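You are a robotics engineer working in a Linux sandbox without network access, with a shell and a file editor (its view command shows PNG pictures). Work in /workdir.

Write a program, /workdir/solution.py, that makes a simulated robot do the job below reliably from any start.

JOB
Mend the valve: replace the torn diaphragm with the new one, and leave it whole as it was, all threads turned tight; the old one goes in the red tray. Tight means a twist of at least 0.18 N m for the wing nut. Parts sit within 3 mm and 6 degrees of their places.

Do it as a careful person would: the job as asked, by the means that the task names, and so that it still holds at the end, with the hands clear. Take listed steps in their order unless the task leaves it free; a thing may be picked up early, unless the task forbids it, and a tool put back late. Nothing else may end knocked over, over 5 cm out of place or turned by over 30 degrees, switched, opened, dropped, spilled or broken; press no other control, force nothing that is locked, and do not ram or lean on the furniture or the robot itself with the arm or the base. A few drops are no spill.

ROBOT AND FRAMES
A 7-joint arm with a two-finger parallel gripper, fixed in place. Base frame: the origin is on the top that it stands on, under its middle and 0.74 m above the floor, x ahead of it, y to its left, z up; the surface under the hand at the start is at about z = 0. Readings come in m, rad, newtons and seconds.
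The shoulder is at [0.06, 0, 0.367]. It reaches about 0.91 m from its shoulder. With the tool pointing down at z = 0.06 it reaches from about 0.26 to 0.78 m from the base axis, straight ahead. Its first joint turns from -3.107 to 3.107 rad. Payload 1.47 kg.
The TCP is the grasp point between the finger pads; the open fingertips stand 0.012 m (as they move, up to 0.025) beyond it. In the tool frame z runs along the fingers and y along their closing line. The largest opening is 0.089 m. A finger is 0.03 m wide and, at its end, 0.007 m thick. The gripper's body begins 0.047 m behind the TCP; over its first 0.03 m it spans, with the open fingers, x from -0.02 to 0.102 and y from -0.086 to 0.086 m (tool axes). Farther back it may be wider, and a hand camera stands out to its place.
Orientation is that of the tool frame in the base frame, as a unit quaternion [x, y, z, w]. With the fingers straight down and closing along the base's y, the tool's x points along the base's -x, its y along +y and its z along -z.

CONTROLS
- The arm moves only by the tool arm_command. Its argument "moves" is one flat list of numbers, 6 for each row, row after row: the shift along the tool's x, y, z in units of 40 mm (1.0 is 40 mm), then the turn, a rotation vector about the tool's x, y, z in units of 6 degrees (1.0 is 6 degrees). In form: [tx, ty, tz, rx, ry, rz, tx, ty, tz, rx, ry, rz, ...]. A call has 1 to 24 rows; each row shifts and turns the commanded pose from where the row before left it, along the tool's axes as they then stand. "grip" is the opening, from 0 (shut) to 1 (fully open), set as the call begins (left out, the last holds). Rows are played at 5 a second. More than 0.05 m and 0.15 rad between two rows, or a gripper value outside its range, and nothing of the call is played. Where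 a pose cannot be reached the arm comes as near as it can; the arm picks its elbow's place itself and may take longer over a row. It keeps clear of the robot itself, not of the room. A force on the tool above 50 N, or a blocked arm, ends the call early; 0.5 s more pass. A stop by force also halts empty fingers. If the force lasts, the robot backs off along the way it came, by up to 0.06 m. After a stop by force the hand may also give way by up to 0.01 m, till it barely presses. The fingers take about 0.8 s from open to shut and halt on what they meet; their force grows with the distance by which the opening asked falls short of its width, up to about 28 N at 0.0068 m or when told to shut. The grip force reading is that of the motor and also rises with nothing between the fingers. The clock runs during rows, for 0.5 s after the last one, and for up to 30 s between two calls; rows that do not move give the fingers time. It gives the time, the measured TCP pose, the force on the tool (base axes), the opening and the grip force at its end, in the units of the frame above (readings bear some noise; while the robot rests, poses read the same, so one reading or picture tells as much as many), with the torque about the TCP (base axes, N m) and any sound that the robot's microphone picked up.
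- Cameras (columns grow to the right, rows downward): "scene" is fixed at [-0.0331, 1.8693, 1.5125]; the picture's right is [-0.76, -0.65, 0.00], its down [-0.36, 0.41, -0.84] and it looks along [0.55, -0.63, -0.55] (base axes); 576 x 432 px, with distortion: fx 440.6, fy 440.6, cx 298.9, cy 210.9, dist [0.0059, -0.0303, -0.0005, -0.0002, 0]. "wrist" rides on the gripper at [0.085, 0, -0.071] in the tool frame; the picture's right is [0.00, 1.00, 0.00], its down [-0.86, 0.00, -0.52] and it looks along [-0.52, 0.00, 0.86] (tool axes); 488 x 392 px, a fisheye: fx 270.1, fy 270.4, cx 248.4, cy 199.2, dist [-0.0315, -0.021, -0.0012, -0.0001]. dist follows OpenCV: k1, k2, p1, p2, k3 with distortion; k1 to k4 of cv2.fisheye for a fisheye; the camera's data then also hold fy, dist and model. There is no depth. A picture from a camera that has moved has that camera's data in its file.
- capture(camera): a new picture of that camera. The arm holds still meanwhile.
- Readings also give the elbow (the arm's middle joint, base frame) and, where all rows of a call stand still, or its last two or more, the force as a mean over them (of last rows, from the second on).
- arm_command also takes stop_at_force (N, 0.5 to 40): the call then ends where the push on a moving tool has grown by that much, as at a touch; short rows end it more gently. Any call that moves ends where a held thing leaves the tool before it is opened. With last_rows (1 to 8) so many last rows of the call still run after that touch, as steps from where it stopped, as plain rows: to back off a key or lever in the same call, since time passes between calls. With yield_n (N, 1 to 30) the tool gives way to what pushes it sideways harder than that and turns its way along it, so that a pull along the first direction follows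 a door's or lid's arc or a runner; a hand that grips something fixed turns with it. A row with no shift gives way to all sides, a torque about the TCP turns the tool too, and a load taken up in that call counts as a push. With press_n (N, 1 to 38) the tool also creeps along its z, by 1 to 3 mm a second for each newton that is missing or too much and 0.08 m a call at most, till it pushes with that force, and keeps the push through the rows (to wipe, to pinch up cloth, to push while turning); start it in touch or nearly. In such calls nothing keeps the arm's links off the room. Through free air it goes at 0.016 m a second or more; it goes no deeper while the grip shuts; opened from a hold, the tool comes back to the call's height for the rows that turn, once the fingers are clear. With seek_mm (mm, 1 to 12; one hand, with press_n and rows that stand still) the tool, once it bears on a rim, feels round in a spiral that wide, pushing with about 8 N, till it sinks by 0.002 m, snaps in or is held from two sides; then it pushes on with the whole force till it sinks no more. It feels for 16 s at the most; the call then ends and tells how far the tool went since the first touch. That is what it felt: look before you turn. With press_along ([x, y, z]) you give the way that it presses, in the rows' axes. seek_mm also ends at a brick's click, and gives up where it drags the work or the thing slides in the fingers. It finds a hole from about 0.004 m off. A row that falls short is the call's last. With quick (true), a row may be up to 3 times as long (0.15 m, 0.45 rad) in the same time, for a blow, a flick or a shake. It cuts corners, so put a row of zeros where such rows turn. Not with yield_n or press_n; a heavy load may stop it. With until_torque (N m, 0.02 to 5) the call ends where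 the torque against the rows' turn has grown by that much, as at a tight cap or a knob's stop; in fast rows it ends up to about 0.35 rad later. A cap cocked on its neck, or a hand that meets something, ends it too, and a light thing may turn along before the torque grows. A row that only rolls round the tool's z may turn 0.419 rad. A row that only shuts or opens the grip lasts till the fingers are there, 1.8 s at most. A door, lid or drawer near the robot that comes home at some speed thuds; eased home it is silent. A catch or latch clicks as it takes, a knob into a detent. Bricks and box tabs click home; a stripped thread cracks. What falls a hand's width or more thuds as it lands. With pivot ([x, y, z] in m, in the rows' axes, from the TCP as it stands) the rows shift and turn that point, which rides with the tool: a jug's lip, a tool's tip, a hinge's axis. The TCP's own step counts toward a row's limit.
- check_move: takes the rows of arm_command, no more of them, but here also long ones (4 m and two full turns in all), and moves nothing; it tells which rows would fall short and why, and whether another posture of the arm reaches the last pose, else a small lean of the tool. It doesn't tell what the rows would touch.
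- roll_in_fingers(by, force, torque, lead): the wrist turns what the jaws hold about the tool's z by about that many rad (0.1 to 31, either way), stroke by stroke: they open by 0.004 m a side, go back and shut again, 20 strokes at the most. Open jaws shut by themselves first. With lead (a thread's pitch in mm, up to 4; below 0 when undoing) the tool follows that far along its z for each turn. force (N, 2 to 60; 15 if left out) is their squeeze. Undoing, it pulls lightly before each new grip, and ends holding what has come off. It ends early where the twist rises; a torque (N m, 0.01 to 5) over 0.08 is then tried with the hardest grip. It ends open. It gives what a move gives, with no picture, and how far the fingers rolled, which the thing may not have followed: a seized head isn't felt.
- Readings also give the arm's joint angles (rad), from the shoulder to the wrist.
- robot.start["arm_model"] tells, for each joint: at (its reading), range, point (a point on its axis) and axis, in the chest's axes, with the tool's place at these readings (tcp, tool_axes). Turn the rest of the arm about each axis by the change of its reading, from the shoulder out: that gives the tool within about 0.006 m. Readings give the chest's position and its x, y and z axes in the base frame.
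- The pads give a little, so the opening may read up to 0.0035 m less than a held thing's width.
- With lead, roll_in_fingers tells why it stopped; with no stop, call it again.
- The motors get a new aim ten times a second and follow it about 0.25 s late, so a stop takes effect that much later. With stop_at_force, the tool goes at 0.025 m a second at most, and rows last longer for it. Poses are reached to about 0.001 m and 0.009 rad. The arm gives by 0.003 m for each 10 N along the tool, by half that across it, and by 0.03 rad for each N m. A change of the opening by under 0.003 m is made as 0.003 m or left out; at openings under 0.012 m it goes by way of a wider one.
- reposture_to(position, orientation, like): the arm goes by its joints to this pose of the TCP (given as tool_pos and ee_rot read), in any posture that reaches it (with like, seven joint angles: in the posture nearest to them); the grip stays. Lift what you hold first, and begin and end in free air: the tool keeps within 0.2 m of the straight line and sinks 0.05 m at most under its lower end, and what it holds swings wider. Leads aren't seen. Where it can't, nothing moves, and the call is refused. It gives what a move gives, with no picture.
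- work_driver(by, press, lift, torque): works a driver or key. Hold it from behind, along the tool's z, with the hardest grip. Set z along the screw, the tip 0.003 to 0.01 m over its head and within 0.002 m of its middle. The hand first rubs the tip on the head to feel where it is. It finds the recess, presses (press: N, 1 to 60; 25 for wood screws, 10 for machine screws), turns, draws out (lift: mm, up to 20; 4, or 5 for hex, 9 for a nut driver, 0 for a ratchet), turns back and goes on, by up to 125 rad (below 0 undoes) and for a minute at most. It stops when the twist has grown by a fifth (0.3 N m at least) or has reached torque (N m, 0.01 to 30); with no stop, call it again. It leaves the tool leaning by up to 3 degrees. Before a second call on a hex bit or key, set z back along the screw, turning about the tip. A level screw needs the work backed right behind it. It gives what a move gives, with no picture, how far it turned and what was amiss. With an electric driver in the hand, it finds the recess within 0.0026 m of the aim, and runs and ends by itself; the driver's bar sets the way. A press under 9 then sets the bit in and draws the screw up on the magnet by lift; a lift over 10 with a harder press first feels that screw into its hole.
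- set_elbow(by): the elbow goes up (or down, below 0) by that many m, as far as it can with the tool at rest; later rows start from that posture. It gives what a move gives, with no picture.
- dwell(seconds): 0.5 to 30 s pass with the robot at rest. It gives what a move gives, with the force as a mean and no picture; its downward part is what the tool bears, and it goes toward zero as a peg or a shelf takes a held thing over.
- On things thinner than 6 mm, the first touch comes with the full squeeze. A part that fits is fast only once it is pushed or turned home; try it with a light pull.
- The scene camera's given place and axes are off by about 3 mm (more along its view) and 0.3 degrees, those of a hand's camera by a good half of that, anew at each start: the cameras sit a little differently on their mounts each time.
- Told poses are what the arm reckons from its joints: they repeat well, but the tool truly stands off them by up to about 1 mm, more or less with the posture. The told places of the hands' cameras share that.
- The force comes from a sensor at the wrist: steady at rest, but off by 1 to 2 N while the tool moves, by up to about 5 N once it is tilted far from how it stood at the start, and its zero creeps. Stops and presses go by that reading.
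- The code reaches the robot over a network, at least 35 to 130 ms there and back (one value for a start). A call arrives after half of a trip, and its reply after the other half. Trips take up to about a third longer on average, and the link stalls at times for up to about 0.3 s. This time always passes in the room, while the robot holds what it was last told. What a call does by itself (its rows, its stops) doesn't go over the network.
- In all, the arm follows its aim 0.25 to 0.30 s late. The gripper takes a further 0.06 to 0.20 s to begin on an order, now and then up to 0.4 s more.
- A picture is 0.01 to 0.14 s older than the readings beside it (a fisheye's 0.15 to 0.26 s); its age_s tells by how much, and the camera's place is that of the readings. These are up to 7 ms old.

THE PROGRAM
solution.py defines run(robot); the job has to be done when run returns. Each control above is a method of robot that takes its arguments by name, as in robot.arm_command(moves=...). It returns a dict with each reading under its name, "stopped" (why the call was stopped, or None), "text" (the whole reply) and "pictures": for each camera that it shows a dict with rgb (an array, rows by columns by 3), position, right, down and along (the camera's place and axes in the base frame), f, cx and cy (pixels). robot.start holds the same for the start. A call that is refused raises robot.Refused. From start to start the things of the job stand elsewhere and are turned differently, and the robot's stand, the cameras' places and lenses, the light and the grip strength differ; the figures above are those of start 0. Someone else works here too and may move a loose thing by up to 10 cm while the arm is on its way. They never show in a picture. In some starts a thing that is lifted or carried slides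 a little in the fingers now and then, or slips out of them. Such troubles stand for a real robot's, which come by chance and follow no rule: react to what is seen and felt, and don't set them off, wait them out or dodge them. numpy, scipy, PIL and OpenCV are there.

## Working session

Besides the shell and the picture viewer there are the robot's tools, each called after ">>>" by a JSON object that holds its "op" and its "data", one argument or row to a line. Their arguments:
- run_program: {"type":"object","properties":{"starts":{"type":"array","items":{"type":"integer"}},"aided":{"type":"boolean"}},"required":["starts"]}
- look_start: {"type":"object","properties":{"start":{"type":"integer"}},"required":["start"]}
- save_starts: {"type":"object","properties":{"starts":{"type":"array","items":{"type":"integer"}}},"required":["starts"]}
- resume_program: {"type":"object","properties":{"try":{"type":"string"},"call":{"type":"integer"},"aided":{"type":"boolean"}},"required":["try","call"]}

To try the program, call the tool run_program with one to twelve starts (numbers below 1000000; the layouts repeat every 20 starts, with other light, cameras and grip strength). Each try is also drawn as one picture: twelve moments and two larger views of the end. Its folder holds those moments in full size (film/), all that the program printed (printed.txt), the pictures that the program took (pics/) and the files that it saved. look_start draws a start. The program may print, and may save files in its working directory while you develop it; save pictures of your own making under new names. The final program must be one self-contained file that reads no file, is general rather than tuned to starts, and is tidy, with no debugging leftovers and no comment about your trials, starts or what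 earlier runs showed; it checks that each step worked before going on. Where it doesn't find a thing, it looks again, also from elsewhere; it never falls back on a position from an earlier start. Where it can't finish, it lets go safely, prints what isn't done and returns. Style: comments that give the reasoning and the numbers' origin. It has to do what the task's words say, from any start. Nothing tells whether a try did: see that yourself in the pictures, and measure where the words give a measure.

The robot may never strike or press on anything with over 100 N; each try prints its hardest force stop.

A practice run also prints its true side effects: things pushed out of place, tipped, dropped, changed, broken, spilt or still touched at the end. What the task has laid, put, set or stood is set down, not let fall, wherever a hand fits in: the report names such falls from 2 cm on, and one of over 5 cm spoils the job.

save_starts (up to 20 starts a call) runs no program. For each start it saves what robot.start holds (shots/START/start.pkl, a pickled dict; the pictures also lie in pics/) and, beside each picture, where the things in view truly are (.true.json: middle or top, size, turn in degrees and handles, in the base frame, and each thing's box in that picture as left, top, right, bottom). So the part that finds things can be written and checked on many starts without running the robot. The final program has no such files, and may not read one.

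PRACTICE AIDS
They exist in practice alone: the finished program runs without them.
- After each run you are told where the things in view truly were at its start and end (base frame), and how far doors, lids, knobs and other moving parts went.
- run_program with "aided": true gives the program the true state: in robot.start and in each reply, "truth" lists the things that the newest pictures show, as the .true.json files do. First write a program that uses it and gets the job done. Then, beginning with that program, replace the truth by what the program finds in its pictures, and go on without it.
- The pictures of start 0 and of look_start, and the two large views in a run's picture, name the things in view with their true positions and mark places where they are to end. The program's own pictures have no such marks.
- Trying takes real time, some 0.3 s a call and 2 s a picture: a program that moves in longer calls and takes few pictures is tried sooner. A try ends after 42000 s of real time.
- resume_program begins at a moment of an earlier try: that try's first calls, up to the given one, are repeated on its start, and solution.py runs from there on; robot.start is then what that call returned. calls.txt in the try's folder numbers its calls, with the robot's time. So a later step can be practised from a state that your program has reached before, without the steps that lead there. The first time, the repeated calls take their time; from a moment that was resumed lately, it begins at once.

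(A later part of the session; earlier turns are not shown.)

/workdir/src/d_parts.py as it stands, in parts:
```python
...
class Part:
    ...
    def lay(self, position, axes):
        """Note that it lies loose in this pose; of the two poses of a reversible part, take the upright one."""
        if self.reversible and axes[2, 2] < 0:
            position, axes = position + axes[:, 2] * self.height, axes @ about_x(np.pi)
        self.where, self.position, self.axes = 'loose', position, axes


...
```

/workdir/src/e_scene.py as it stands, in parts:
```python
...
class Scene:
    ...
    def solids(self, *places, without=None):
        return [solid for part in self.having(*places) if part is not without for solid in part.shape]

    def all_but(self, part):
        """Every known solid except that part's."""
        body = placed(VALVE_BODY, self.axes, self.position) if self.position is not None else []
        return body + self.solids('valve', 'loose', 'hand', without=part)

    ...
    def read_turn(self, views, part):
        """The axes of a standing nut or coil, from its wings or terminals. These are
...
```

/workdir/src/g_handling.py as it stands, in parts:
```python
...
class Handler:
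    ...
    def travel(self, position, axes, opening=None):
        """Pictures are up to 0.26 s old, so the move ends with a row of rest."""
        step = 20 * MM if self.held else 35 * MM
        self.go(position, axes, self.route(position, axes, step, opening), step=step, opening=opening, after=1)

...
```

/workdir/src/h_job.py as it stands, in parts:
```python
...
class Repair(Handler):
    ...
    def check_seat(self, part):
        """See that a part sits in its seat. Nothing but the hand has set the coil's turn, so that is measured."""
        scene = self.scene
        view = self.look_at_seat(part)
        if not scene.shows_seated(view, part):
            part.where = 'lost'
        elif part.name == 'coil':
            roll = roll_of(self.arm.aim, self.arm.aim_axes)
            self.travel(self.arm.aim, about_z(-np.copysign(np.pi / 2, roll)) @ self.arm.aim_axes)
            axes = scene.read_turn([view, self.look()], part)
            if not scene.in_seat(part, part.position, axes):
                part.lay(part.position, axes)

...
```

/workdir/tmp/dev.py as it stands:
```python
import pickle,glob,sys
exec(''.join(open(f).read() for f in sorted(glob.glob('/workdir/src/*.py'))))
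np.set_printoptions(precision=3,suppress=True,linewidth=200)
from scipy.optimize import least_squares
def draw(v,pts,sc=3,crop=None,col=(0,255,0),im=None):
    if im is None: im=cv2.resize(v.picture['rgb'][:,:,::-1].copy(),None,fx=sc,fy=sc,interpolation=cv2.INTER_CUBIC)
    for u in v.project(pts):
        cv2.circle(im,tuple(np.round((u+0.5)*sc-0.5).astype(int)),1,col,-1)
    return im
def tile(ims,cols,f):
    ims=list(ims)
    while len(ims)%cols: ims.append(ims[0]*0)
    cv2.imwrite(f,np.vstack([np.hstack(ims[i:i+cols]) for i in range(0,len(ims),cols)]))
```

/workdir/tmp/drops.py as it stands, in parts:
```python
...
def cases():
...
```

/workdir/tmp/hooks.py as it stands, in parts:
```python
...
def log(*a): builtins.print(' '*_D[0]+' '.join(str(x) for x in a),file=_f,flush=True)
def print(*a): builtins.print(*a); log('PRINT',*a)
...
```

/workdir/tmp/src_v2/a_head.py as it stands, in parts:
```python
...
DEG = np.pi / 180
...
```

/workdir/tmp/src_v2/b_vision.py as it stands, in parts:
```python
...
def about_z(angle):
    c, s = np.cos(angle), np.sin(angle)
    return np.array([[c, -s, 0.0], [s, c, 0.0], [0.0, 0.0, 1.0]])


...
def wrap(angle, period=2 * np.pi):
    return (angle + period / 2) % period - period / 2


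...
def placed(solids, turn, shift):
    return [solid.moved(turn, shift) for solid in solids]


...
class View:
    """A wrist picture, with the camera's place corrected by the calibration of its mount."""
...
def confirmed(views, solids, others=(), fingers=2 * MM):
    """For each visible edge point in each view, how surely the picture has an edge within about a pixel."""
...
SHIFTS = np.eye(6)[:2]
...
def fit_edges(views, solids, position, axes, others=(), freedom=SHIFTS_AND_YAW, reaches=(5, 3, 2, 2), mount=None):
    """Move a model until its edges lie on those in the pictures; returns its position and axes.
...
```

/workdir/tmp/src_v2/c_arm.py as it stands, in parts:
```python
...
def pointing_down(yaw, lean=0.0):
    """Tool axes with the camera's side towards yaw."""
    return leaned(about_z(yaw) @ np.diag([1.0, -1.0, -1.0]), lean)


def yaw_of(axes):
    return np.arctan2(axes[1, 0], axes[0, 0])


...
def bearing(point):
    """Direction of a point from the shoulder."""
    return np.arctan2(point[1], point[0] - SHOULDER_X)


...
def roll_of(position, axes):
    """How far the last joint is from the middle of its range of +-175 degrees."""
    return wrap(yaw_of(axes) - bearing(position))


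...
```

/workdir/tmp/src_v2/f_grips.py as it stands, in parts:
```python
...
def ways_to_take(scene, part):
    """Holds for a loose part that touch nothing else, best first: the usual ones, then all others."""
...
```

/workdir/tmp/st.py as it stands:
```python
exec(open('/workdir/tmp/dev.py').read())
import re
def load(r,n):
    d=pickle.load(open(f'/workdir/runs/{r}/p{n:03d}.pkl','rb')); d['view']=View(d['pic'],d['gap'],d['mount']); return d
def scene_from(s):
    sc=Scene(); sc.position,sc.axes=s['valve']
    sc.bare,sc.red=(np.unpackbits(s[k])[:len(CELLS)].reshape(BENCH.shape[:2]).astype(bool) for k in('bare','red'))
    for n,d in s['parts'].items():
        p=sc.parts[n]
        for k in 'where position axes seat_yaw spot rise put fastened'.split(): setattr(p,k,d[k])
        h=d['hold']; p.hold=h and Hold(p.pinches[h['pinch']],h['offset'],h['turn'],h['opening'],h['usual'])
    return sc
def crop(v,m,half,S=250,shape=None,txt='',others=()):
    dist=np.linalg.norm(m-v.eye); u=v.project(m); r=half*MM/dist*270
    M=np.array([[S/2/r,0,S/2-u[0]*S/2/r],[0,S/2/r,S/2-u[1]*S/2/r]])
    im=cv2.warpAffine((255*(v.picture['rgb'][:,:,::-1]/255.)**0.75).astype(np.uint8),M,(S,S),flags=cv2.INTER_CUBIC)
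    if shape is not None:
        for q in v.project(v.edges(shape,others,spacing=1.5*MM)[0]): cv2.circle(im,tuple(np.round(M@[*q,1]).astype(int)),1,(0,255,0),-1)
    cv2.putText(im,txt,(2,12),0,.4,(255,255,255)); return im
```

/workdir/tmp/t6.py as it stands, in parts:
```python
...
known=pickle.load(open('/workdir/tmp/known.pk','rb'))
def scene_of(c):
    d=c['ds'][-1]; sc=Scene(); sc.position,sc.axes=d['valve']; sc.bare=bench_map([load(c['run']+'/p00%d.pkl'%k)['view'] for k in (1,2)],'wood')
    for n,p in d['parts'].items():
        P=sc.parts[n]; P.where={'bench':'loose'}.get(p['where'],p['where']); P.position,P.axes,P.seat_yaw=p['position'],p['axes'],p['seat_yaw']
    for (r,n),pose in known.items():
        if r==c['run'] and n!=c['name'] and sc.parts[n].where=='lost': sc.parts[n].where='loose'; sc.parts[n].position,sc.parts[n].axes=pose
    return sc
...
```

```bash
cd /workdir; grep -n "coil" runs/027_start25/log.txt | cut -c1-170; python3 - <<'E'
exec(open('/workdir/tmp/st.py').read())
ims=[]
for n in (11,12,59,60,61,62,63,64,65,67,68,69):
    try: d=load('027_start25',n)
    except Exception as e: print(e); continue
    t=[t for t in d['truth'] if 'solenoid' in t['name']]
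    if not t: continue
    ims.append(crop(d['view'],np.array(t[0]['centre']),32,330,None,'p%d tilt %s'%(n,t[0]['tilt'])))
print(t)
tile(ims,4,'tmp/a.png')
E
```

```text
13:58s c32 > take_from_valve(coil:valve)
15: c40 p11 approach(coil:valve) ->  p [ 412.8 -133.7  118.3] yaw 41 lean 0 F [ 0.1 -0.2  0.1] Mz 0.01 gap 56.1 
16: c41 p11 close_on(coil:valve) ->  p [ 412.6 -134.1  118.2] yaw 41 lean 0 F [-0.1  0.1  0. ] Mz 0.01 gap 34.1 
17: c43 p11 lift(coil:valve) ->  p [ 412.3 -134.3  160.9] yaw 41 lean 0 F [ 0.3 -0.1 -0.2] Mz -0.01 gap 34.1 
18:78s c43 > set_down(coil:hand, bench)
19: c49 p11 let_go(coil:hand) ->  p [360.4  36.2  85.3] yaw 7 lean -0 F [-0.1  0.2 -0.1] Mz 0.00 gap 56.1 
20: part p12 coil True [ 1.1 -0.1] 0.0 agree 0.78 TRUE-est [-0.2  0.6  0. ] tilt 0/0 yaw -1
282:1242s c605 > pick_up(coil:loose)
283: part p59 coil True [0.  0.1] 0.0 agree 0.76 TRUE-est [-0.2  0.5  0. ] tilt 0/0 yaw -1
284: c610 p59 approach(coil:lost) ->  p [361.4  35.9  42.3] yaw 7 lean 0 F [-0.6 -0.1  0.6] Mz -0.01 gap 56.1 
285: part p60 coil True [-0.3 -0.2] 0.0 agree 0.65 TRUE-est [0.1 0.7 0. ] tilt 0/0 yaw -1
286: c612 p60 close_on(coil:lost) ->  p [361.4  36.   42.3] yaw 7 lean 0 F [-0.6 -0.1  0.7] Mz 0.00 gap 34.1 
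287: c614 p60 lift(coil:lost) ->  p [361.4  35.6  54.7] yaw 7 lean 0 F [-0.5  0.1 -0.4] Mz -0.01 gap 34.1 
288:1255s c614 > fit(coil:hand)
290: c616 X insert(coil:hand) the coil has slipped out of the fingers | p [398.3 -44.3 132.4] yaw 24 lean 0 F [-0.5  0.   0.5] Mz -0.01 gap 0.0 q [-0.5  0.   0.4  2.7  0.
291:c616 X fit(coil:hand) the coil has slipped out of the fingers | p [398.3 -44.3 132.4] yaw 24 lean 0 F [-0.5  0.   0.5] Mz -0.01 gap 0.0 q [-0.5  0.   0.4  2.7  0.   0
292:PRINT Setback: the coil has slipped out of the fingers.
294:1264s c619 > find_part(coil:lost)
295: c625 p63 search_part(coil:lost) -> True at [346.8  30.3   0. ] tilt 0 TRUE-est [0.2 0.7 0. ] tilt 180/0 yaw -180 cpu 11.7
296:1277s c625 > pick_up(coil:loose)
297: part p64 coil True [0.2 0.1] 0.0 agree 0.86 TRUE-est [-0.1  0.6  0. ] tilt 180/0 yaw -180
298: c634 p64 approach(coil:lost) ->  p [347.   29.7  42.4] yaw 36 lean 0 F [-0.2  0.3  0.6] Mz -0.01 gap 55.7 
299: part p65 coil True [ 0.  -0.2] 0.0 agree 0.83 TRUE-est [-0.1  0.9  0. ] tilt 180/0 yaw -180
300: c636 p65 close_on(coil:lost) ->  p [346.8  30.6  43.4] yaw 36 lean -0 F [-0.6 -0.1  1. ] Mz 0.00 gap 34.1 
301: c638 p65 lift(coil:lost) ->  p [346.3  30.3  55.1] yaw 36 lean -0 F [-0.5  0.2 -0.3] Mz -0.01 gap 34.1 
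302:1309s c638 > fit(coil:hand)
304: c648 p66 insert(coil:hand) ->  p [ 411.7 -134.8  118.2] yaw 41 lean -0 F [-0.4  0.5  1.5] Mz -0.01 gap 34.1 
305: c651 p66 let_go(coil:hand) ->  p [ 411.8 -134.7  159.7] yaw 41 lean -0 F [-0.5 -0.1  0.6] Mz -0.01 gap 56.1 
307: c655 p68 check_seat(coil:valve) ->  valve TRUE-est [0.  0.4 0. ] tilt 180/0 yaw 180 
[{'name': 'solenoid coil', 'centre': [0.415, -0.131, 0.09], 'size': [0.034, 0.044, 0.03], 'yaw': -49.0, 'tilt': 180, 'foot_top_z': [0.075, 0.105]}]
```

View /workdir/tmp/a.png

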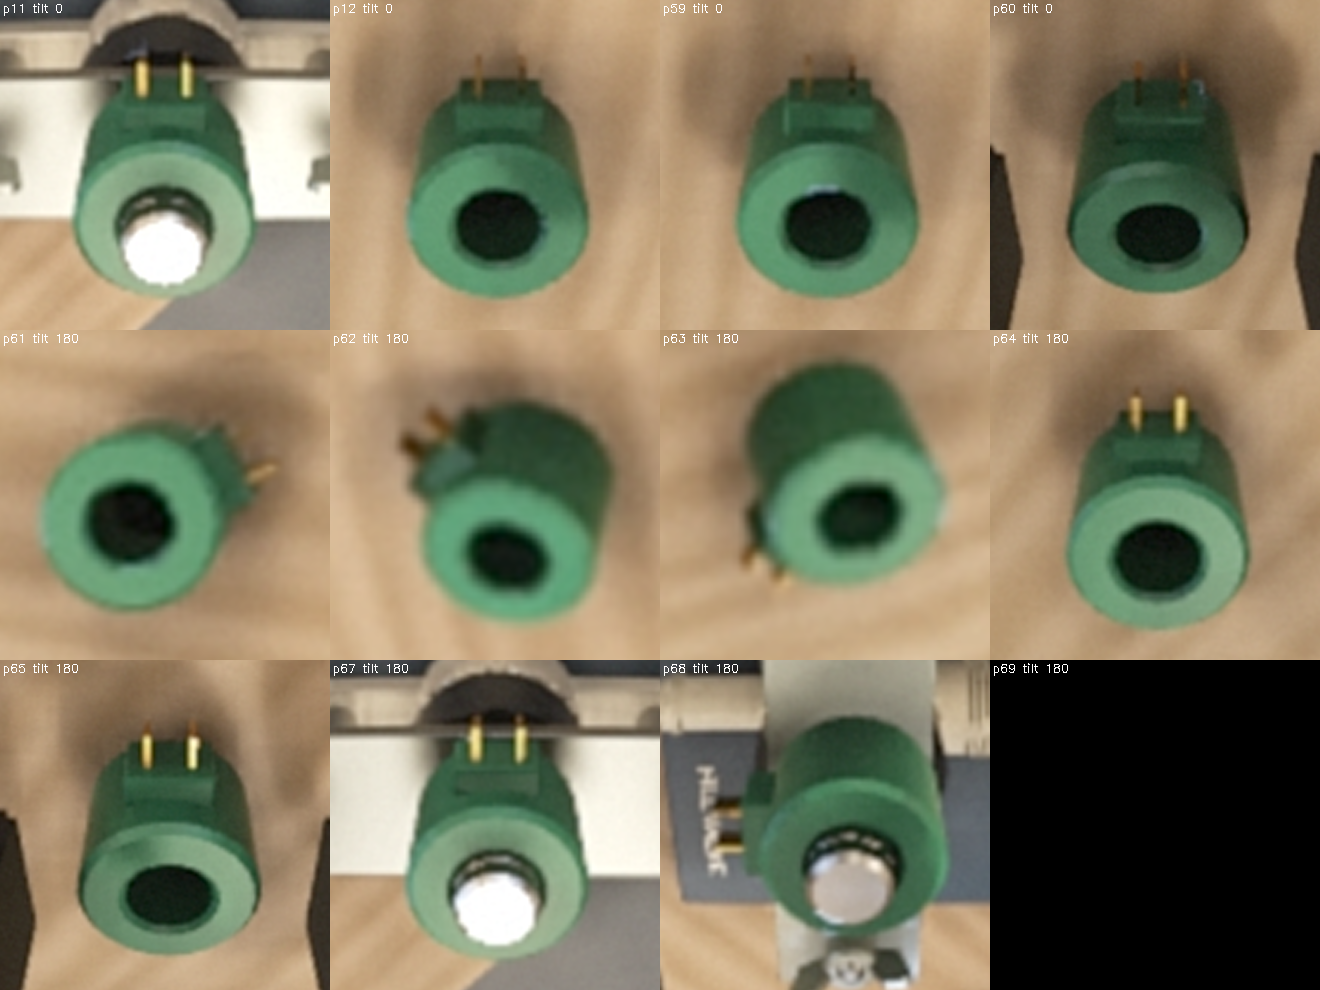

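```bash
cd /workdir; for s in 23 31; do grep -n -E "coil" runs/027_start$s/log.txt | cut -c1-150; done; python3 - <<'E'
exec(open('/workdir/tmp/st.py').read())
for r in sorted(glob.glob('runs/027_*')):
    rr=r.split('/')[-1]; out=[]
    for f in sorted(glob.glob(r+'/p*.pkl')):
        n=int(f[-7:-4]); d=pickle.load(open(f,'rb'))
        t=[t for t in d['truth'] if 'solenoid' in t['name']]
        if not t: continue
        if ('check_seat' in d['where'] or 'pick_up' in d['where'] or 'set_down' in d['where'] or 'insert' in d['where'] or 'grip_on_valve' in d['where']):
            c=d['parts']['coil']; 
            if c['position'] is None: continue
            if np.linalg.norm((np.array(d['pic']['position'])-c['position'])[:2])>.1: continue
            a=c['axes']
            if c['where']=='hand':
                v=View(d['pic'],d['gap'],d['mount']); a=v.tool_axes@c['hold']['turn']
            out.append('%d%s:%.0f'%(n,c['where'][0],np.degrees(wrap(t[0]['yaw']*DEG-yaw_of(a)-np.pi/2))))
    print(rr,' '.join(out))
E
```

```text
13:58s c33 > take_from_valve(coil:valve)
15: c38 p11 approach(coil:valve) ->  p [ 448.9 -110.   117.3] yaw 52 lean 0 F [0.2 0.2 0.3] Mz 0.01 gap 55.9 
16: c39 p11 close_on(coil:valve) ->  p [ 448.9 -110.   117.3] yaw 52 lean 0 F [-0.1  0.5  0.6] Mz 0.00 gap 34.0 
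17: c41 p11 lift(coil:valve) ->  p [ 448.5 -109.4  160.6] yaw 52 lean 0 F [ 0.2  0.2 -0.7] Mz 0.01 gap 34.0 
18:75s c41 > set_down(coil:hand, bench)
19: c47 p11 let_go(coil:hand) ->  p [363.4  44.5  84.6] yaw 8 lean -0 F [0.  0.3 0. ] Mz 0.01 gap 55.9 
20: part p12 coil True [0.8 0.4] 0.0 agree 0.64 TRUE-est [-0.4 -0.3  0. ] tilt 0/0 yaw 6
272:1153s c560 > pick_up(coil:loose)
273: part p54 coil True [0.1 0.2] 0.0 agree 0.67 TRUE-est [-0.5 -0.5  0. ] tilt 0/0 yaw 6
274: c565 p54 approach(coil:lost) ->  p [364.6  44.6  42.9] yaw 8 lean 0 F [0.5 1.5 1.1] Mz -0.01 gap 55.9 
275: part p55 coil True [-0.3 -0.2] 0.0 agree 0.60 TRUE-est [-0.2 -0.3  0. ] tilt 0/0 yaw 6
276: c567 p55 close_on(coil:lost) ->  p [364.5  44.6  42.9] yaw 8 lean 0 F [0.7 1.5 1.5] Mz -0.01 gap 33.5 
277: c569 p55 lift(coil:lost) ->  p [364.3  43.9  54.6] yaw 8 lean 0 F [0.5 1.5 0.3] Mz -0.01 gap 33.5 
278:1166s c569 > fit(coil:hand)
280: c575 p56 insert(coil:hand) ->  p [ 448.2 -109.6  117.8] yaw 52 lean -0 F [0.3 1.7 1. ] Mz -0.01 gap 33.5 
281: c578 p56 let_go(coil:hand) ->  p [ 447.6 -109.1  160.1] yaw 52 lean 0 F [0.7 1.7 0.7] Mz -0.02 gap 55.9 
283: c582 p58 check_seat(coil:valve) ->  loose TRUE-est [-0.1  0.3  0. ] tilt 0/0 yaw -0 
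284:1189s c582 > pick_up(coil:loose)
285: part p59 coil True [0.  1.1] 0.0 agree 0.81 TRUE-est [-0.1 -0.8  0. ] tilt 0/0 yaw -0
286: c587 p59 approach(coil:lost) ->  p [ 447.7 -109.2  117.9] yaw 58 lean -0 F [0.7 1.6 0.9] Mz -0.01 gap 55.9 
287: part p60 coil True [0.1 0. ] 0.0 agree 0.75 TRUE-est [-0.2 -0.9  0. ] tilt 0/0 yaw -0
288: c589 p60 close_on(coil:lost) ->  p [ 447.8 -109.3  118. ] yaw 58 lean -0 F [1.3 1.2 0.9] Mz -0.01 gap 34.0 
289: c591 p60 lift(coil:lost) ->  p [ 447.7 -109.4  160.5] yaw 58 lean -0 F [0.5 1.5 0.1] Mz -0.02 gap 34.0 
290:1206s c591 > fit(coil:hand)
292: c597 p61 insert(coil:hand) ->  p [ 448.1 -110.4  117.8] yaw 52 lean -0 F [1.1 1.9 1.4] Mz -0.01 gap 34.0 
293: c600 p61 let_go(coil:hand) ->  p [ 447.  -109.1  160.5] yaw 52 lean 0 F [0.5 1.7 0.7] Mz -0.02 gap 55.9 
295: c604 p63 check_seat(coil:valve) ->  valve TRUE-est [ 0.3 -0.5  0. ] tilt 0/0 yaw -0 
13:70s c37 > take_from_valve(coil:valve)
15: c41 p11 approach(coil:valve) ->  p [ 512.8 -157.1  118.3] yaw -101 lean -0 F [-0.1 -0.2  0.1] Mz -0.01 gap 56.0 
16: c42 p11 close_on(coil:valve) ->  p [ 512.8 -157.1  118.3] yaw -101 lean -0 F [-0.1 -0.3  0.1] Mz -0.01 gap 34.0 
17: c44 p11 lift(coil:valve) ->  p [ 512.7 -157.1  161.2] yaw -101 lean -0 F [-0.1  0.1 -0.8] Mz 0.00 gap 34.0 
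18:87s c44 > set_down(coil:hand, bench)
19: c50 p11 let_go(coil:hand) ->  p [376.2  80.1  85.3] yaw 14 lean -0 F [-0.1  0.1 -0.3] Mz -0.01 gap 56.0 
20: part p12 coil True [1.1 0.6] 0.0 agree 0.78 TRUE-est [ 0.4 -0.4  0. ] tilt 0/0 yaw -0
260:1154s c552 > pick_up(coil:loose)
261: part p51 coil True [-0.  -0.3] 0.0 agree 0.77 TRUE-est [ 0.5 -0.1  0. ] tilt 0/0 yaw -0
262: c559 p51 approach(coil:lost) ->  p [377.5  80.6  42.6] yaw 14 lean -0 F [ 0.4  0.5 -0.8] Mz 0.01 gap 56.0 
263: part p52 coil True [-0.5 -0. ] 0.0 agree 0.79 TRUE-est [ 1.  -0.1  0. ] tilt 0/0 yaw -0
264: c561 p52 close_on(coil:lost) ->  p [377.5  80.6  42.7] yaw 14 lean -0 F [ 0.4  0.7 -0.6] Mz 0.01 gap 34.0 
265: c563 p52 lift(coil:lost) ->  p [377.   80.5  54.7] yaw 14 lean -0 F [ 0.4  0.5 -1.7] Mz 0.00 gap 34.0 
266:1170s c563 > fit(coil:hand)
268: c569 p53 insert(coil:hand) ->  p [ 512.3 -156.8  117.4] yaw -101 lean -0 F [ 0.2  0.6 -0.4] Mz 0.00 gap 34.0 
269: c572 p53 let_go(coil:hand) ->  p [ 512.9 -156.4  159.3] yaw -101 lean -0 F [ 0.3  0.6 -0.9] Mz 0.01 gap 56.0 
271: c576 p55 check_seat(coil:valve) ->  loose TRUE-est [-1.3  0.5  0. ] tilt 0/0 yaw 17 
272:1195s c576 > pick_up(coil:loose)
273: part p56 coil True [0.4 0. ] 0.0 agree 0.81 TRUE-est [-1.7  0.5  0. ] tilt 0/0 yaw 17
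274: c581 p56 approach(coil:lost) ->  p [ 512.5 -156.6  117.5] yaw -118 lean 0 F [ 0.4  0.7 -0.6] Mz 0.01 gap 56.0 
275: part p57 coil True [-0.2  0.2] 0.0 agree 0.79 TRUE-est [-1.4  0.3  0. ] tilt 0/0 yaw 17
276: c583 p57 close_on(coil:lost) ->  p [ 512.4 -156.5  117.5] yaw -118 lean 0 F [ 0.4  0.6 -0.6] Mz 0.01 gap 33.2 
277: c585 p57 lift(coil:lost) ->  p [ 512.  -156.4  160.7] yaw -118 lean -0 F [ 0.4  0.8 -1.6] Mz 0.00 gap 33.2 
278:1214s c585 > fit(coil:hand)
280: c595 p58 insert(coil:hand) ->  p [ 512.3 -156.4  117.6] yaw -101 lean -0 F [ 0.4  0.9 -0.6] Mz 0.01 gap 33.2 
281: c598 p58 let_go(coil:hand) ->  p [ 512.1 -156.4  159.4] yaw -101 lean -0 F [ 0.3  0.8 -0.7] Mz 0.00 gap 56.4 
283: c602 p60 check_seat(coil:valve) ->  loose TRUE-est [ 0.8 -0.4  0. ] tilt 0/0 yaw -2 
284:1239s c602 > pick_up(coil:loose)
285: part p61 coil True [ 0.4 -0.5] 0.0 agree 0.78 TRUE-est [0.4 0.1 0. ] tilt 0/0 yaw -2
286: c607 p61 approach(coil:lost) ->  p [ 512.2 -157.4  117.3] yaw -82 lean 0 F [ 0.3  0.6 -0.6] Mz 0.02 gap 56.4 
287: part p62 coil True [-0.4  0.4] 0.0 agree 0.79 TRUE-est [ 0.8 -0.2  0. ] tilt 0/0 yaw -2
288: c609 p62 close_on(coil:lost) ->  p [ 512.1 -157.3  117.2] yaw -82 lean 0 F [ 0.1  0.7 -0.4] Mz 0.01 gap 34.0 
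289: c611 p62 lift(coil:lost) ->  p [ 512.1 -157.   160.3] yaw -82 lean 0 F [ 0.4  0.9 -1.5] Mz 0.01 gap 34.0 
290:1256s c611 > fit(coil:hand)
292: c617 p63 insert(coil:hand) ->  p [ 511.9 -157.4  117.2] yaw -101 lean 0 F [ 0.6  0.8 -0.7] Mz 0.00 gap 34.0 
293: c620 p63 let_go(coil:hand) ->  p [ 511.8 -157.4  159.4] yaw -101 lean 0 F [ 0.5  0.9 -1. ] Mz 0.00 gap 56.0 
295: c624 p65 check_seat(coil:valve) ->  valve TRUE-est [ 0. -0.  0.] tilt 0/0 yaw -1 
027_start23 9v:-0 11v:0 12l:6 53l:6 54l:6 55l:6 56h:6 57v:6 58v:6 59l:-0 60l:-0 61h:-0 62v:-0 63v:-0 66v:-0 67v:-0
027_start25 9v:0 11v:-0 12l:-1 58l:-1 59l:-1 60l:-1 64l:-180 65l:-180 66h:180 67v:180 68v:180 71v:180 72v:180
027_start26 9v:-0 11v:-0 12l:0 51l:0 52l:0 53h:-0 54v:-0 55v:-1 58v:-1 59v:-0
027_start28 9v:0 11v:0 12l:0 55l:0 56l:0 57h:0 58v:0 59v:0 62v:0 63v:0
027_start29 9v:-0 11v:-0 12l:-1 51l:-1 52l:-1 53h:0 54v:-0 55v:-0 58v:-0 59v:-1
027_start30 9v:-0 11v:-0 12l:-1 51l:-1 52l:-1 53h:-0 54v:0 55v:0 58v:0 59v:0
027_start31 9v:-0 11v:-0 12l:-0 51l:-0 52l:-0 53h:-0 54v:-0 55v:-0 56l:17 57l:17 58h:17 59v:17 60v:17 61l:-2 62l:-2 63h:-2 64v:-1 65v:-1 68v:-1 69v:-1
027_start32 9v:-1 11v:-1 12l:0 57l:0 58l:0 59l:0 60h:-1 61v:-2 62v:-2 65v:-2 66v:-2
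027_start33 9v:-0 11v:-0 12l:1 16l:1 45l:1 46l:1 51l:1 52l:1 53h:1 54v:1 55v:1 58v:1 59v:1
027_start35 9v:1 11v:0 12l:-1 15l:-1 17l:-1 18l:-1 41l:-1 42l:-1 43l:-1 44l:-1 47l:-1 51l:-1 52l:-1 53h:-1 54v:-1 55v:-1 58v:-1 59v:-1
027_start36 9v:0 11v:0 12l:-0 53l:-0 54l:-0 55l:-0 56h:0 57v:-1 58v:-0 66v:-0 67v:-1
027_start39 9v:0 11v:-0 12l:0 51l:0 52l:0 53h:0 54v:0 55v:1 58v:1 59v:0
```

```bash
cd /workdir; cat > tmp/t14.py <<'E'
exec(open('/workdir/tmp/st.py').read())
ims=[]
for r in sorted(glob.glob('runs/02[47]_*')):
    rr=r.split('/')[-1]; L=open(r+'/log.txt').read()
    for m in re.finditer(r'p(\d+) check_seat\(coil',L):
        n=int(m[1]); ds=[load(rr,n-1),load(rr,n)]; sc=scene_from(ds[1]); part=sc.parts['coil']; views=[d['view'] for d in ds]
        t=[t for d in ds for t in d['truth'] if 'solenoid' in t['name']][0]
        ty=t['yaw']*DEG-np.pi/2+np.pi*(t['tilt']>90)
        others=sc.all_but(part)
        position,_=fit_edges(views,part.solids[:2],part.position,part.axes,others,SHIFTS,(3,2,2))
        o2=others+placed(part.solids[:2],part.axes,position)
        offs=np.arange(-24,24.1,3)
        print(rr,n,'err %.1f'%np.degrees(wrap(yaw_of(sc.read_turn(views,part))-ty)),(position-part.position)[:2]*1000)
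        for v in views:
            print('    ',np.array([(confirmed([v],placed(part.solids[2:],about_z(ty+o*DEG),position),o2)-.3).sum() for o in offs]).round().astype(int))
        if rr in('027_start31','027_start29','027_start23') and len(ims)<8:
            for v in views: ims.append(crop(v,position+[0,0,.015],32,330,placed(part.solids[2:],about_z(ty),position),rr+' p%d'%n,o2))
tile(ims,4,'tmp/a.png')
E
python3 tmp/t14.py
```

```text
024_start0 71 err -0.5 [ 1.07  -0.179]
     [ 7 10  2  5 10 -7  6  9 38 10 10 -4  4  4  4  9  4]
     [ 6  8  7  5 10 12 16 18 33 14 12  7 13  9  6  6  5]
024_start14 58 err 0.0 [0.173 0.09 ]
     [-1  7  8 -2  7 -4  9  9 34  8 11 -8  7  4  4  4  0]
     [ 3  3  2 -3  5  9 15 17 29 15 14  9 11  8  7  7  5]
024_start2 58 err -1.0 [ 0.359 -0.148]
     [-2  0  0  0 -1 -2 -1  0  0 -1 -1 -2 -1 -1 -1 -1 -2]
     [ 5 14 18 11  7  8 11 17 26 13  8  9  9  5  8  6  2]
024_start4 58 err -1.0 [-0.553  1.504]
     [ -1   7   0  -2  -5  -7   9  -1  28   3  -3 -14   1 -11  -2  -1  -4]
     [-6 -2  1 -6 -9 -6  5  9 18  0  1  1  3  5  8  4  0]
024_start4 63 err -0.5 [0.058 1.829]
     [ -7  -3  -2  -9  -6 -18   6  -1  24   3  14  -8   3  -3   1   4  -6]
     [ 4 15 17  9  5  6  8  8 21  8  9 10  5  4  3  2  5]
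024_start7 62 err -0.5 [0.903 0.731]
     [-1 -2 -1 -1 -1 -2 -2  1  4  0 -2  0  0  0  1 -3 -3]
     [15 17 14  7  9 10 14 18 27 12 14  6  5  3  3  5  7]
024_start7 67 err 0.5 [0.307 0.205]
     [-3 -1  2  1 -2 -2 -2  0  4 -1 -3 -2 -1  0 -2 -4 -3]
     [11 13 19  8 11 12 15 18 28 12 14 10 11  7  7  5  5]
027_start23 58 err 0.5 [0.143 1.014]
     [-1  8  6 -2  0 -5  3 12 41 15 10  2  9  5  6  5 -2]
     [ 5 15 13  3  6 12 13 21 25 15 14 10  9  6  5 10 11]
027_start23 63 err -1.0 [-0.154  0.22 ]
     [ 7 10  7  6  6  3 17 15 39 18  7  4  8 -1  6  8  2]
     [10  4  1  3  9 12 14 20 29  8  7  8  8  6  8  4  1]
027_start25 68 err -0.5 [-0.215 -0.386]
     [ 1  4  3 -4  8 -4  7  7 40 12  9 -4  7  2  0  8  4]
     [ 6  5 -2 -3  5 11 15 19 30 13 14  9  8  6  4  5  6]
027_start26 55 err 0.5 [ 0.374 -0.166]
     [12 12 11  9 13  6 15 23 43 21 16  5 12  3  7 12  7]
     [ 9  6  7  8 10 12 16 19 28 17  9 11 10  6  6  4  5]
027_start28 59 err 0.0 [ 0.265 -0.34 ]
     [-3  1  0  0 -2 -3 -2 -2  2  0 -2 -2 -2 -1  0 -3 -3]
     [ 7  4  4  0  0  2  4 11 19  8  0  3  1  6  5  3  4]
027_start29 55 err 0.5 [0.823 0.305]
     [-4  2  6 -4 -1 -6  6 11 36 13 13 -6  5  5  5  7 -3]
     [ 0 -1  0  0  2  5  5  9 19 12  6  7  1  2  3  6  4]
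027_start30 55 err 0.5 [ 0.327 -0.194]
     [-1  1  2  2  1  0  0  0  1  1  0  0  1  1  2  3  1]
     [17 17 22 14  7  9 13 18 26 14  9  7 11 10  6  6  6]
027_start31 55 err -17.5 [0.442 0.263]
     [-2 -2 -1 -2 -2 -3 -3 -2 -1 -2 -2 -2 -1 -1 -1 -3 -2]
     [ 6 17 22 20  8  7  7 12 20 12  2  4  3  4  4  4  3]
027_start31 60 err 1.5 [0.361 0.538]
     [-3 -3 -3 -2 -2 -3 -3  0  3  0 -3 -3 -4 -3 -2 -6 -6]
     [ 3  4  9  6  3  8  6  7 13 14  3  0  0  3  2  1 -3]
027_start31 65 err 0.0 [-0.027  0.355]
     [-3 -3 -2 -2 -2 -2 -3 -3 -1 -2 -3 -3 -3 -2 -1 -3 -3]
     [ 6  8 19 17  6  6  6 12 23 11  0  2  0  4  7  8  4]
027_start32 62 err 0.0 [-0.377 -0.108]
     [-4 -1  3  0  1  2  9 20 45 11 11 -2 14 -2  1  7  0]
     [-6  1  6  2  6  8 13 16 24 20  5  8  7  5  5  6  3]
027_start33 55 err -0.5 [-0.155 -0.725]
     [-2  0  0 -1 -2 -1 -1 -1  0 -1 -2 -1 -2 -1 -1  1 -1]
     [ 9 11 13 10  2  7 11 14 25  8  5  4  4  3  3  4  1]
027_start35 55 err 0.5 [0.555 0.002]
     [-3 -3 -2 -2 -2 -2 -3 -1  0 -2 -2 -1  0 -1 -1 -2 -3]
     [11  7 11  7  8  9 13 16 29 15 11  9 11  4  4  6  7]
027_start36 58 err 0.0 [-0.014 -0.649]
     [ 0  0  0 -1  0 -1 -1  2  4  0  0  0 -1  2  0  0  1]
     [-1 -4  2  2  6  8  6 10 23 11  3  6  5  2  6  4  4]
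027_start39 55 err 0.5 [-0.497 -1.316]
     [-2  0  1  0 -1 -1 -1  1  2 -1 -1 -1 -1  1  1  0 -1]
     [ 7  9 12 19  9  9  7 11 21 15  1  5  3  4  5  6  4]
```

View /workdir/tmp/a.png

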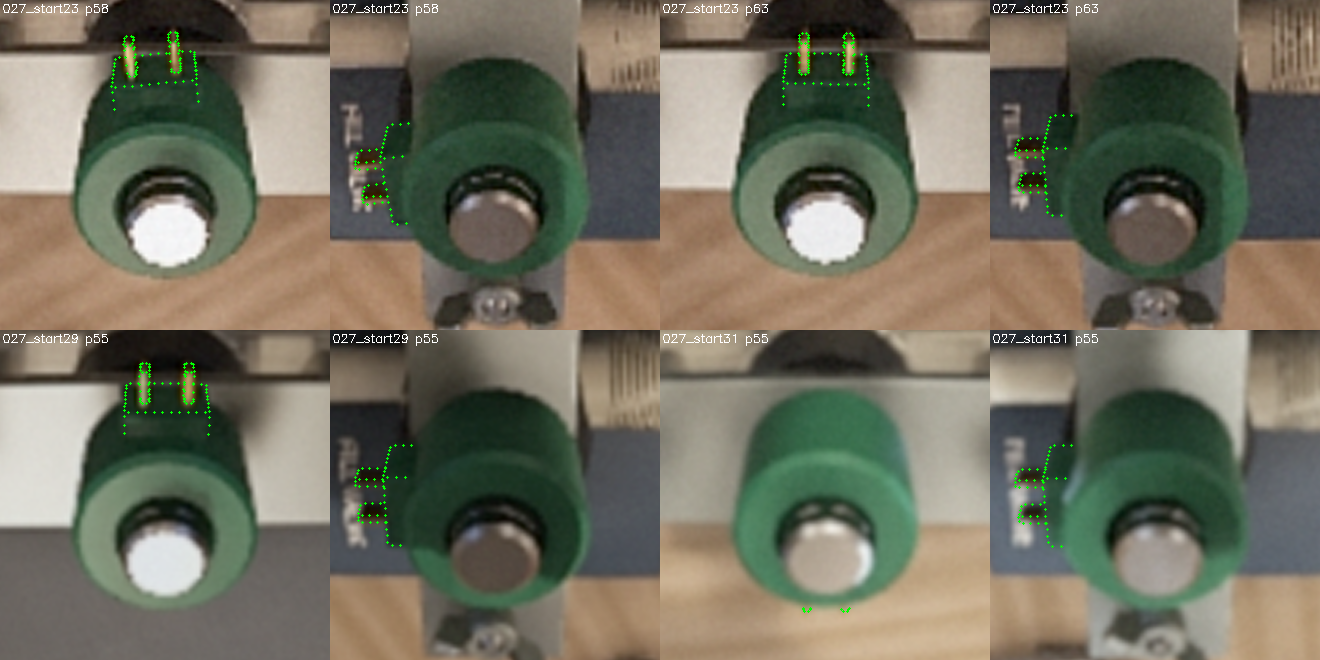

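```bash
cd /workdir; python3 - <<'E'
def sub(f,a,b):
    s=open(f).read(); assert s.count(a)==1,(f,a,s.count(a)); open(f,'w').write(s.replace(a,b))
sub('src/h_job.py','''            roll = roll_of(self.arm.aim, self.arm.aim_axes)
            self.travel(self.arm.aim, about_z(-np.copysign(np.pi / 2, roll)) @ self.arm.aim_axes)
''','''            # The terminals have to face the camera: from the side they blend with the plate's lettering.
            roll = np.clip(roll_of(part.position, part.axes), -150 * DEG, 150 * DEG)
            self.travel(self.arm.aim, pointing_down(bearing(part.position) + roll))
''')
E
cat tmp/t10.py; cat tmp/x_drop.py | head -60; time python3 tmp/t10.py 2>&1 | tail -70
```

```text
exec(open('/workdir/tmp/t6.py').read().split("if __name__")[0])
import time
for c in cases():
    if (c['run'],c['name']) not in known: 
        f='/workdir/tmp/kn_%s_%s.pk'%(c['run'].split('/')[-1],c['name'])
        import os
        if not os.path.exists(f): continue
        pose=pickle.load(open(f,'rb'))
    else: pose=known[c['run'],c['name']]
    sc=scene_of(c); part=sc.parts[c['name']]; part.lay(*pose)
    for p in sc.parts.values():
        if p.position is None: p.where='lost'
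    t=time.time(); hs=list(islice(ways_to_take(sc,part),60)); t=time.time()-t
    s='%s %-16s tilt %3.0f z %.0f n %d t %.1f'%(c['run'][-7:],c['name'],np.degrees(np.arccos(np.clip(part.axes[2,2],-1,1))),part.middle[2]*1000,len(hs),t)
    if hs:
        h=hs[0]; pos,ax=h.tool_pose(part.position,part.axes)
        s+=' usual %d pinch %d lean %.0f right %.0f open %.0f tipz %.1f off %s'%(h.usual,part.pinches.index(h.pinch),np.degrees(np.arcsin(ax[2,0])),np.degrees(righting_lean(part,h.turn)),h.opening*1000,1000*(pos[2]-hand_depth(h.pinch,h.opening,ax[2])),(h.offset*1000).round(0))
        part.hold=h; part.where='hand'
        t=time.time(); w=next(ways_to_put(sc,part,sc.free_spots(part)),None); t=time.time()-t
        if w: s+=' | put lean %.0f roll %.0f r %.2f t %.1f'%(np.degrees(np.arcsin(w[2][2,0])),np.degrees(roll_of(*w[1:])),reach_of(w[0]),t)
        else: s+=' | NO PUT'
    print(s,flush=True)
def _run(robot):
    job=Handler(robot); job.survey(); arm=job.arm; sc=job.scene
    rng=np.random.default_rng(int(abs(sc.position[0])*1e5))
    pickle.dump(dict(bare=sc.bare),open('bare.pk','wb'))
    for name in ['cap', 'coil', 'first wing nut', 'second wing nut', 'bracket', 'bonnet', 'plunger','torn diaphragm']:
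        part=sc.parts[name]
        try:
            job.take_from_valve(part)
            if 'nut' in name: job.unscrew(part)
            job.lift_off(part)
        except Trouble as e:
            log('TROUBLE',e); arm.rest(4,0.06); part.where='lost'; job.go(at_height(arm.position,0.2)); continue
        job.go(at_height(arm.aim,max(arm.aim[2],sc.top+6*MM+part.grip)))
        spot=part.spot if part.spot is not None else sc.position+[-0.1,-0.1,0]
        way=at_height(spot-arm.aim,0); d=rng.uniform(0.0,0.13)
        job.go(arm.aim+unit(way)*d*0.5,step=20*MM)
        n=max(1,int(d*0.5/0.02)); 
        row=[*(arm.aim_axes.T@unit(way)*0.02/ROW_SHIFT),0,0,0]
        if n>1: arm.play([row]*(n-1))
        arm.play([row]*3,part.width+8*MM); arm.resync(); part.where='lost'
        here=at_height(arm.position,0); part.position=here
        arm.rest(8)
        job.go(at_height(arm.aim,0.2),opening=FULL_OPENING)
        for roll in (0,100,-100):
            job.look_down_on(here,0.19,bearing(here)+roll*DEG)
        nm=_TN.get(part.name,'wing nut' if 'nut' in part.name else part.name)
        for t in arm.now['truth']:
            if nm in t['name']:
                log('DROP p%d'%_N[0],name,'at',(here-sc.position)@sc.axes*1000,'->',(np.array(t['centre'])-sc.position)@sc.axes*1000,'moved %.0f'%(np.linalg.norm((t['centre']-here)[:2])*1000),'tilt',t['tilt'],t['size'],t['foot_top_z'])
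_start0 cap              tilt 180 z 6 n 60 t 0.8 usual 0 pinch 0 lean 0 right 180 open 44 tipz 1.0 off [-4.  0. 15.] | put lean 65 roll -31 r 0.44 t 0.2
_start0 first wing nut   tilt 121 z 5 n 2 t 0.1 usual 0 pinch 1 lean 0 right 121 open 48 tipz 0.6 off [-16.  -0.  17.] | put lean 65 roll -31 r 0.44 t 0.2
_start0 second wing nut  tilt  90 z 6 n 0 t 0.1
_start0 bonnet           tilt   0 z 34 n 60 t 2.0 usual 1 pinch 0 lean 0 right -0 open 37 tipz 42.0 off [ 0.  0. 67.] | put lean -0 roll 0 r 0.38 t 0.3
_start0 plunger          tilt  90 z 19 n 6 t 0.3 usual 0 pinch 0 lean 0 right 90 open 28 tipz 15.6 off [-1. -0. 22.] | put lean 65 roll -46 r 0.42 t 0.2
_start0 torn diaphragm   tilt 110 z 25 n 0 t 0.2
start13 cap              tilt   0 z 6 n 60 t 0.8 usual 1 pinch 0 lean 0 right -0 open 46 tipz 1.5 off [ 0.  0. 27.] | put lean -0 roll 0 r 0.43 t 0.3
start13 second wing nut  tilt  80 z 20 n 0 t 0.1
start13 bracket          tilt   0 z 3 n 8 t 0.1 usual 0 pinch 0 lean 0 right -0 open 54 tipz 1.0 off [-12.  -0.  26.] | put lean -0 roll 0 r 0.49 t 0.3
start13 bonnet           tilt 101 z 16 n 60 t 0.9 usual 0 pinch 0 lean -28 right 73 open 35 tipz 6.8 off [-40.   0.  36.] | put lean 65 roll 0 r 0.53 t 0.2
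start13 plunger          tilt   0 z 29 n 60 t 1.2 usual 0 pinch 0 lean 10 right 10 open 28 tipz 30.4 off [ 1. -0. 44.] | put lean 10 roll 0 r 0.56 t 0.3
start13 torn diaphragm   tilt 110 z 25 n 0 t 0.3
start16 cap              tilt 180 z 6 n 60 t 0.7 usual 0 pinch 0 lean 0 right 180 open 44 tipz 1.0 off [-4. -0. 15.] | put lean 65 roll -31 r 0.44 t 0.2
start16 coil             tilt   0 z 15 n 60 t 0.9 usual 1 pinch 0 lean 0 right -0 open 56 tipz 18.5 off [ 0.  0. 43.] | put lean -0 roll 0 r 0.44 t 0.3
start16 second wing nut  tilt   0 z 8 n 44 t 0.2 usual 1 pinch 0 lean 0 right -0 open 36 tipz 2.0 off [ 0.  0. 27.] | put lean -0 roll 0 r 0.43 t 0.3
start16 bracket          tilt   0 z 3 n 12 t 0.2 usual 1 pinch 0 lean 0 right -0 open 56 tipz 1.3 off [ 0.  0. 26.] | put lean -0 roll 0 r 0.46 t 0.3
start16 torn diaphragm   tilt 110 z 9 n 9 t 0.2 usual 0 pinch 0 lean 0 right 110 open 35 tipz 2.4 off [-24.  -0.  15.] | put lean 65 roll -46 r 0.44 t 0.2
_start3 cap              tilt 180 z 5 n 60 t 0.8 usual 0 pinch 0 lean -0 right 180 open 44 tipz 0.5 off [-6. -0. 15.] | put lean 65 roll -31 r 0.45 t 0.2
_start3 coil             tilt   0 z 15 n 60 t 0.9 usual 1 pinch 0 lean 0 right -0 open 56 tipz 18.5 off [ 0.  0. 43.] | put lean -0 roll 0 r 0.44 t 0.3
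_start3 first wing nut   tilt  90 z 5 n 28 t 0.1 usual 0 pinch 1 lean 0 right 90 open 48 tipz 1.5 off [-16.  -0.  21.] | put lean 65 roll -122 r 0.44 t 0.2
_start3 second wing nut  tilt 121 z 5 n 4 t 0.1 usual 0 pinch 1 lean 0 right 121 open 48 tipz 1.3 off [-16.   0.  17.] | put lean 65 roll -92 r 0.48 t 0.2
_start3 bracket          tilt   0 z 3 n 0 t 0.2
_start3 plunger          tilt  90 z 3 n 0 t 0.3
_start3 torn diaphragm   tilt   0 z 24 n 60 t 0.8 usual 1 pinch 0 lean 0 right -0 open 37 tipz 22.7 off [ 0.  0. 33.] | put lean -0 roll 0 r 0.53 t 0.3
_start5 cap              tilt   0 z 6 n 60 t 0.8 usual 1 pinch 0 lean 0 right -0 open 46 tipz 1.5 off [ 0.  0. 27.] | put lean -0 roll 0 r 0.44 t 0.3
_start5 coil             tilt  90 z 16 n 60 t 0.3 usual 0 pinch 1 lean -28 right 62 open 54 tipz 8.9 off [-14.   0.  32.] | put lean 62 roll -32 r 0.44 t 0.2
_start5 first wing nut   tilt  90 z 20 n 0 t 0.1
_start5 bracket          tilt   0 z 3 n 0 t 0.1
_start5 bonnet           tilt 107 z 16 n 60 t 0.5 usual 0 pinch 0 lean -35 right 72 open 35 tipz 3.2 off [-44.  -0.  38.] | put lean 65 roll -47 r 0.36 t 0.2
_start5 plunger          tilt  90 z 10 n 10 t 0.3 usual 0 pinch 0 lean 0 right 90 open 28 tipz 8.1 off [-16.  -0.  24.] | put lean 65 roll 108 r 0.44 t 0.2
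_start5 torn diaphragm   tilt 110 z 9 n 8 t 0.3 usual 0 pinch 0 lean -10 right 100 open 35 tipz 0.5 off [-22.   0.  19.] | put lean 65 roll -62 r 0.43 t 0.2
_start9 coil             tilt   0 z 15 n 60 t 0.9 usual 1 pinch 0 lean 0 right -0 open 56 tipz 18.5 off [ 0.  0. 43.] | put lean -0 roll 0 r 0.44 t 0.3
_start9 first wing nut   tilt   0 z 23 n 0 t 0.2
_start9 second wing nut  tilt 121 z 5 n 2 t 0.1 usual 0 pinch 1 lean 0 right 121 open 48 tipz 1.4 off [-16.   0.  17.] | put lean 65 roll 31 r 0.44 t 0.2
_start9 bracket          tilt   0 z 3 n 0 t 0.2
_start9 bonnet           tilt   0 z 34 n 60 t 2.1 usual 1 pinch 0 lean 0 right -0 open 37 tipz 42.0 off [ 0.  0. 67.] | put lean -0 roll 0 r 0.44 t 0.3
_start9 plunger          tilt  90 z 7 n 0 t 0.4
_start9 torn diaphragm   tilt 110 z 11 n 10 t 0.3 usual 0 pinch 0 lean -10 right 100 open 35 tipz 2.2 off [-22.  -0.  19.] | put lean 65 roll 31 r 0.44 t 0.2
real	0m31.408s
user	0m29.922s
sys	0m1.636s
```

```bash
cd /workdir; cat tmp/t6.py | head -50; cat > tmp/t15.py <<'E'
exec(open('/workdir/tmp/t6.py').read().split("if __name__")[0])
import os
exec('def crop'+open('/workdir/tmp/st.py').read().split('def crop')[1])
out=[]
for c in cases():
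    if (c['run'],c['name']) not in known: 
        f='/workdir/tmp/kn_%s_%s.pk'%(c['run'].split('/')[-1],c['name'])
        if not os.path.exists(f): continue
        pose=pickle.load(open(f,'rb'))
    else: pose=known[c['run'],c['name']]
    sc=scene_of(c); part=sc.parts[c['name']]; part.lay(*pose)
    for p in sc.parts.values():
        if p.position is None: p.where='lost'
    if next(ways_to_take(sc,part),None) is None:
        out.append(dict(run=c['run'],name=c['name'],valve=(sc.position,sc.axes),bare=sc.bare,parts={n:(p.where,p.position,p.axes,p.spot) for n,p in sc.parts.items()},pics=[(v.picture,v.gap) for v in c['views']],mount=None))
        out[-1]['ims']=[crop(v,part.middle,75,330,part.shape,c['run'][-7:]+' '+c['name'],sc.all_but(part)) for v in c['views']]
        print(c['run'],c['name'],(part.middle-sc.position)@sc.axes*1000)
pickle.dump(out,open('tmp/nohold.pk','wb'))
tile([o['ims'][0] for o in out],4,'tmp/a.png')
E
python3 tmp/t15.py
```

```text
exec(open('/workdir/tmp/drops.py').read())
known=pickle.load(open('/workdir/tmp/known.pk','rb'))
def scene_of(c):
    d=c['ds'][-1]; sc=Scene(); sc.position,sc.axes=d['valve']; sc.bare=bench_map([load(c['run']+'/p00%d.pkl'%k)['view'] for k in (1,2)],'wood')
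    for n,p in d['parts'].items():
        P=sc.parts[n]; P.where={'bench':'loose'}.get(p['where'],p['where']); P.position,P.axes,P.seat_yaw=p['position'],p['axes'],p['seat_yaw']
    for (r,n),pose in known.items():
        if r==c['run'] and n!=c['name'] and sc.parts[n].where=='lost': sc.parts[n].where='loose'; sc.parts[n].position,sc.parts[n].axes=pose
    return sc
if __name__=='__main__':
  ims=[]
  for c in cases():
    if (c['run'].split('start')[1],c['name'][:5]) not in [('13','first'),('16','first'),('5','secon'),('9','secon'),('16','plung')]: continue
    sc=scene_of(c); part=sc.parts[c['name']]; views=[x['view'] for x in c['ds']]; m=np.array(c['t']['centre'])
    heights,att=sc.heights(part),part.attitudes(part.rests)
    guesses=[part.resting(at_height(mi,l),a) for mi in tiles_round(part.position,0.12) for l in sc.levels_at(heights,mi) for a in att]
    P=[p for p in likely_poses(views,part.solids,guesses,sc.all_but(part),400) if sc.possible(part,*p,sc.all_but(part))]
    ranks=[i for i,(p,a) in enumerate(P) if np.linalg.norm(p+a[:,2]*part.height/2-m)<.005]
    print(c['run'][-7:],c['name'],len(guesses),ranks[:8],[round(sc.rate(views,part,*P[i],np.eye(6)[[0,1,2,5]])[0]) for i in ranks[:8]])
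    ims+=[crop(v,m,40,260) for v in views]
    if 'plung' in c['name']:
        sc.search_part(views,part,tiles_round(part.position,0.12)); ims+=[crop(v,part.middle,40,260,part.shape) for v in views]
  tile(ims,6,'tmp/a.png')Traceback (most recent call last):
  File "/workdir/tmp/t15.py", line 15, in <module>
    out.append(dict(run=c['run'],name=c['name'],valve=(sc.position,sc.axes),bare=sc.bare,parts={n:(p.where,p.position,p.axes,p.spot) for n,p in sc.parts.items()},pics=[(v.picture,v.gap) for v in c['views']],mount=None))
                                                                                                                                                                                                   ~^^^^^^^^^
KeyError: 'views'
```

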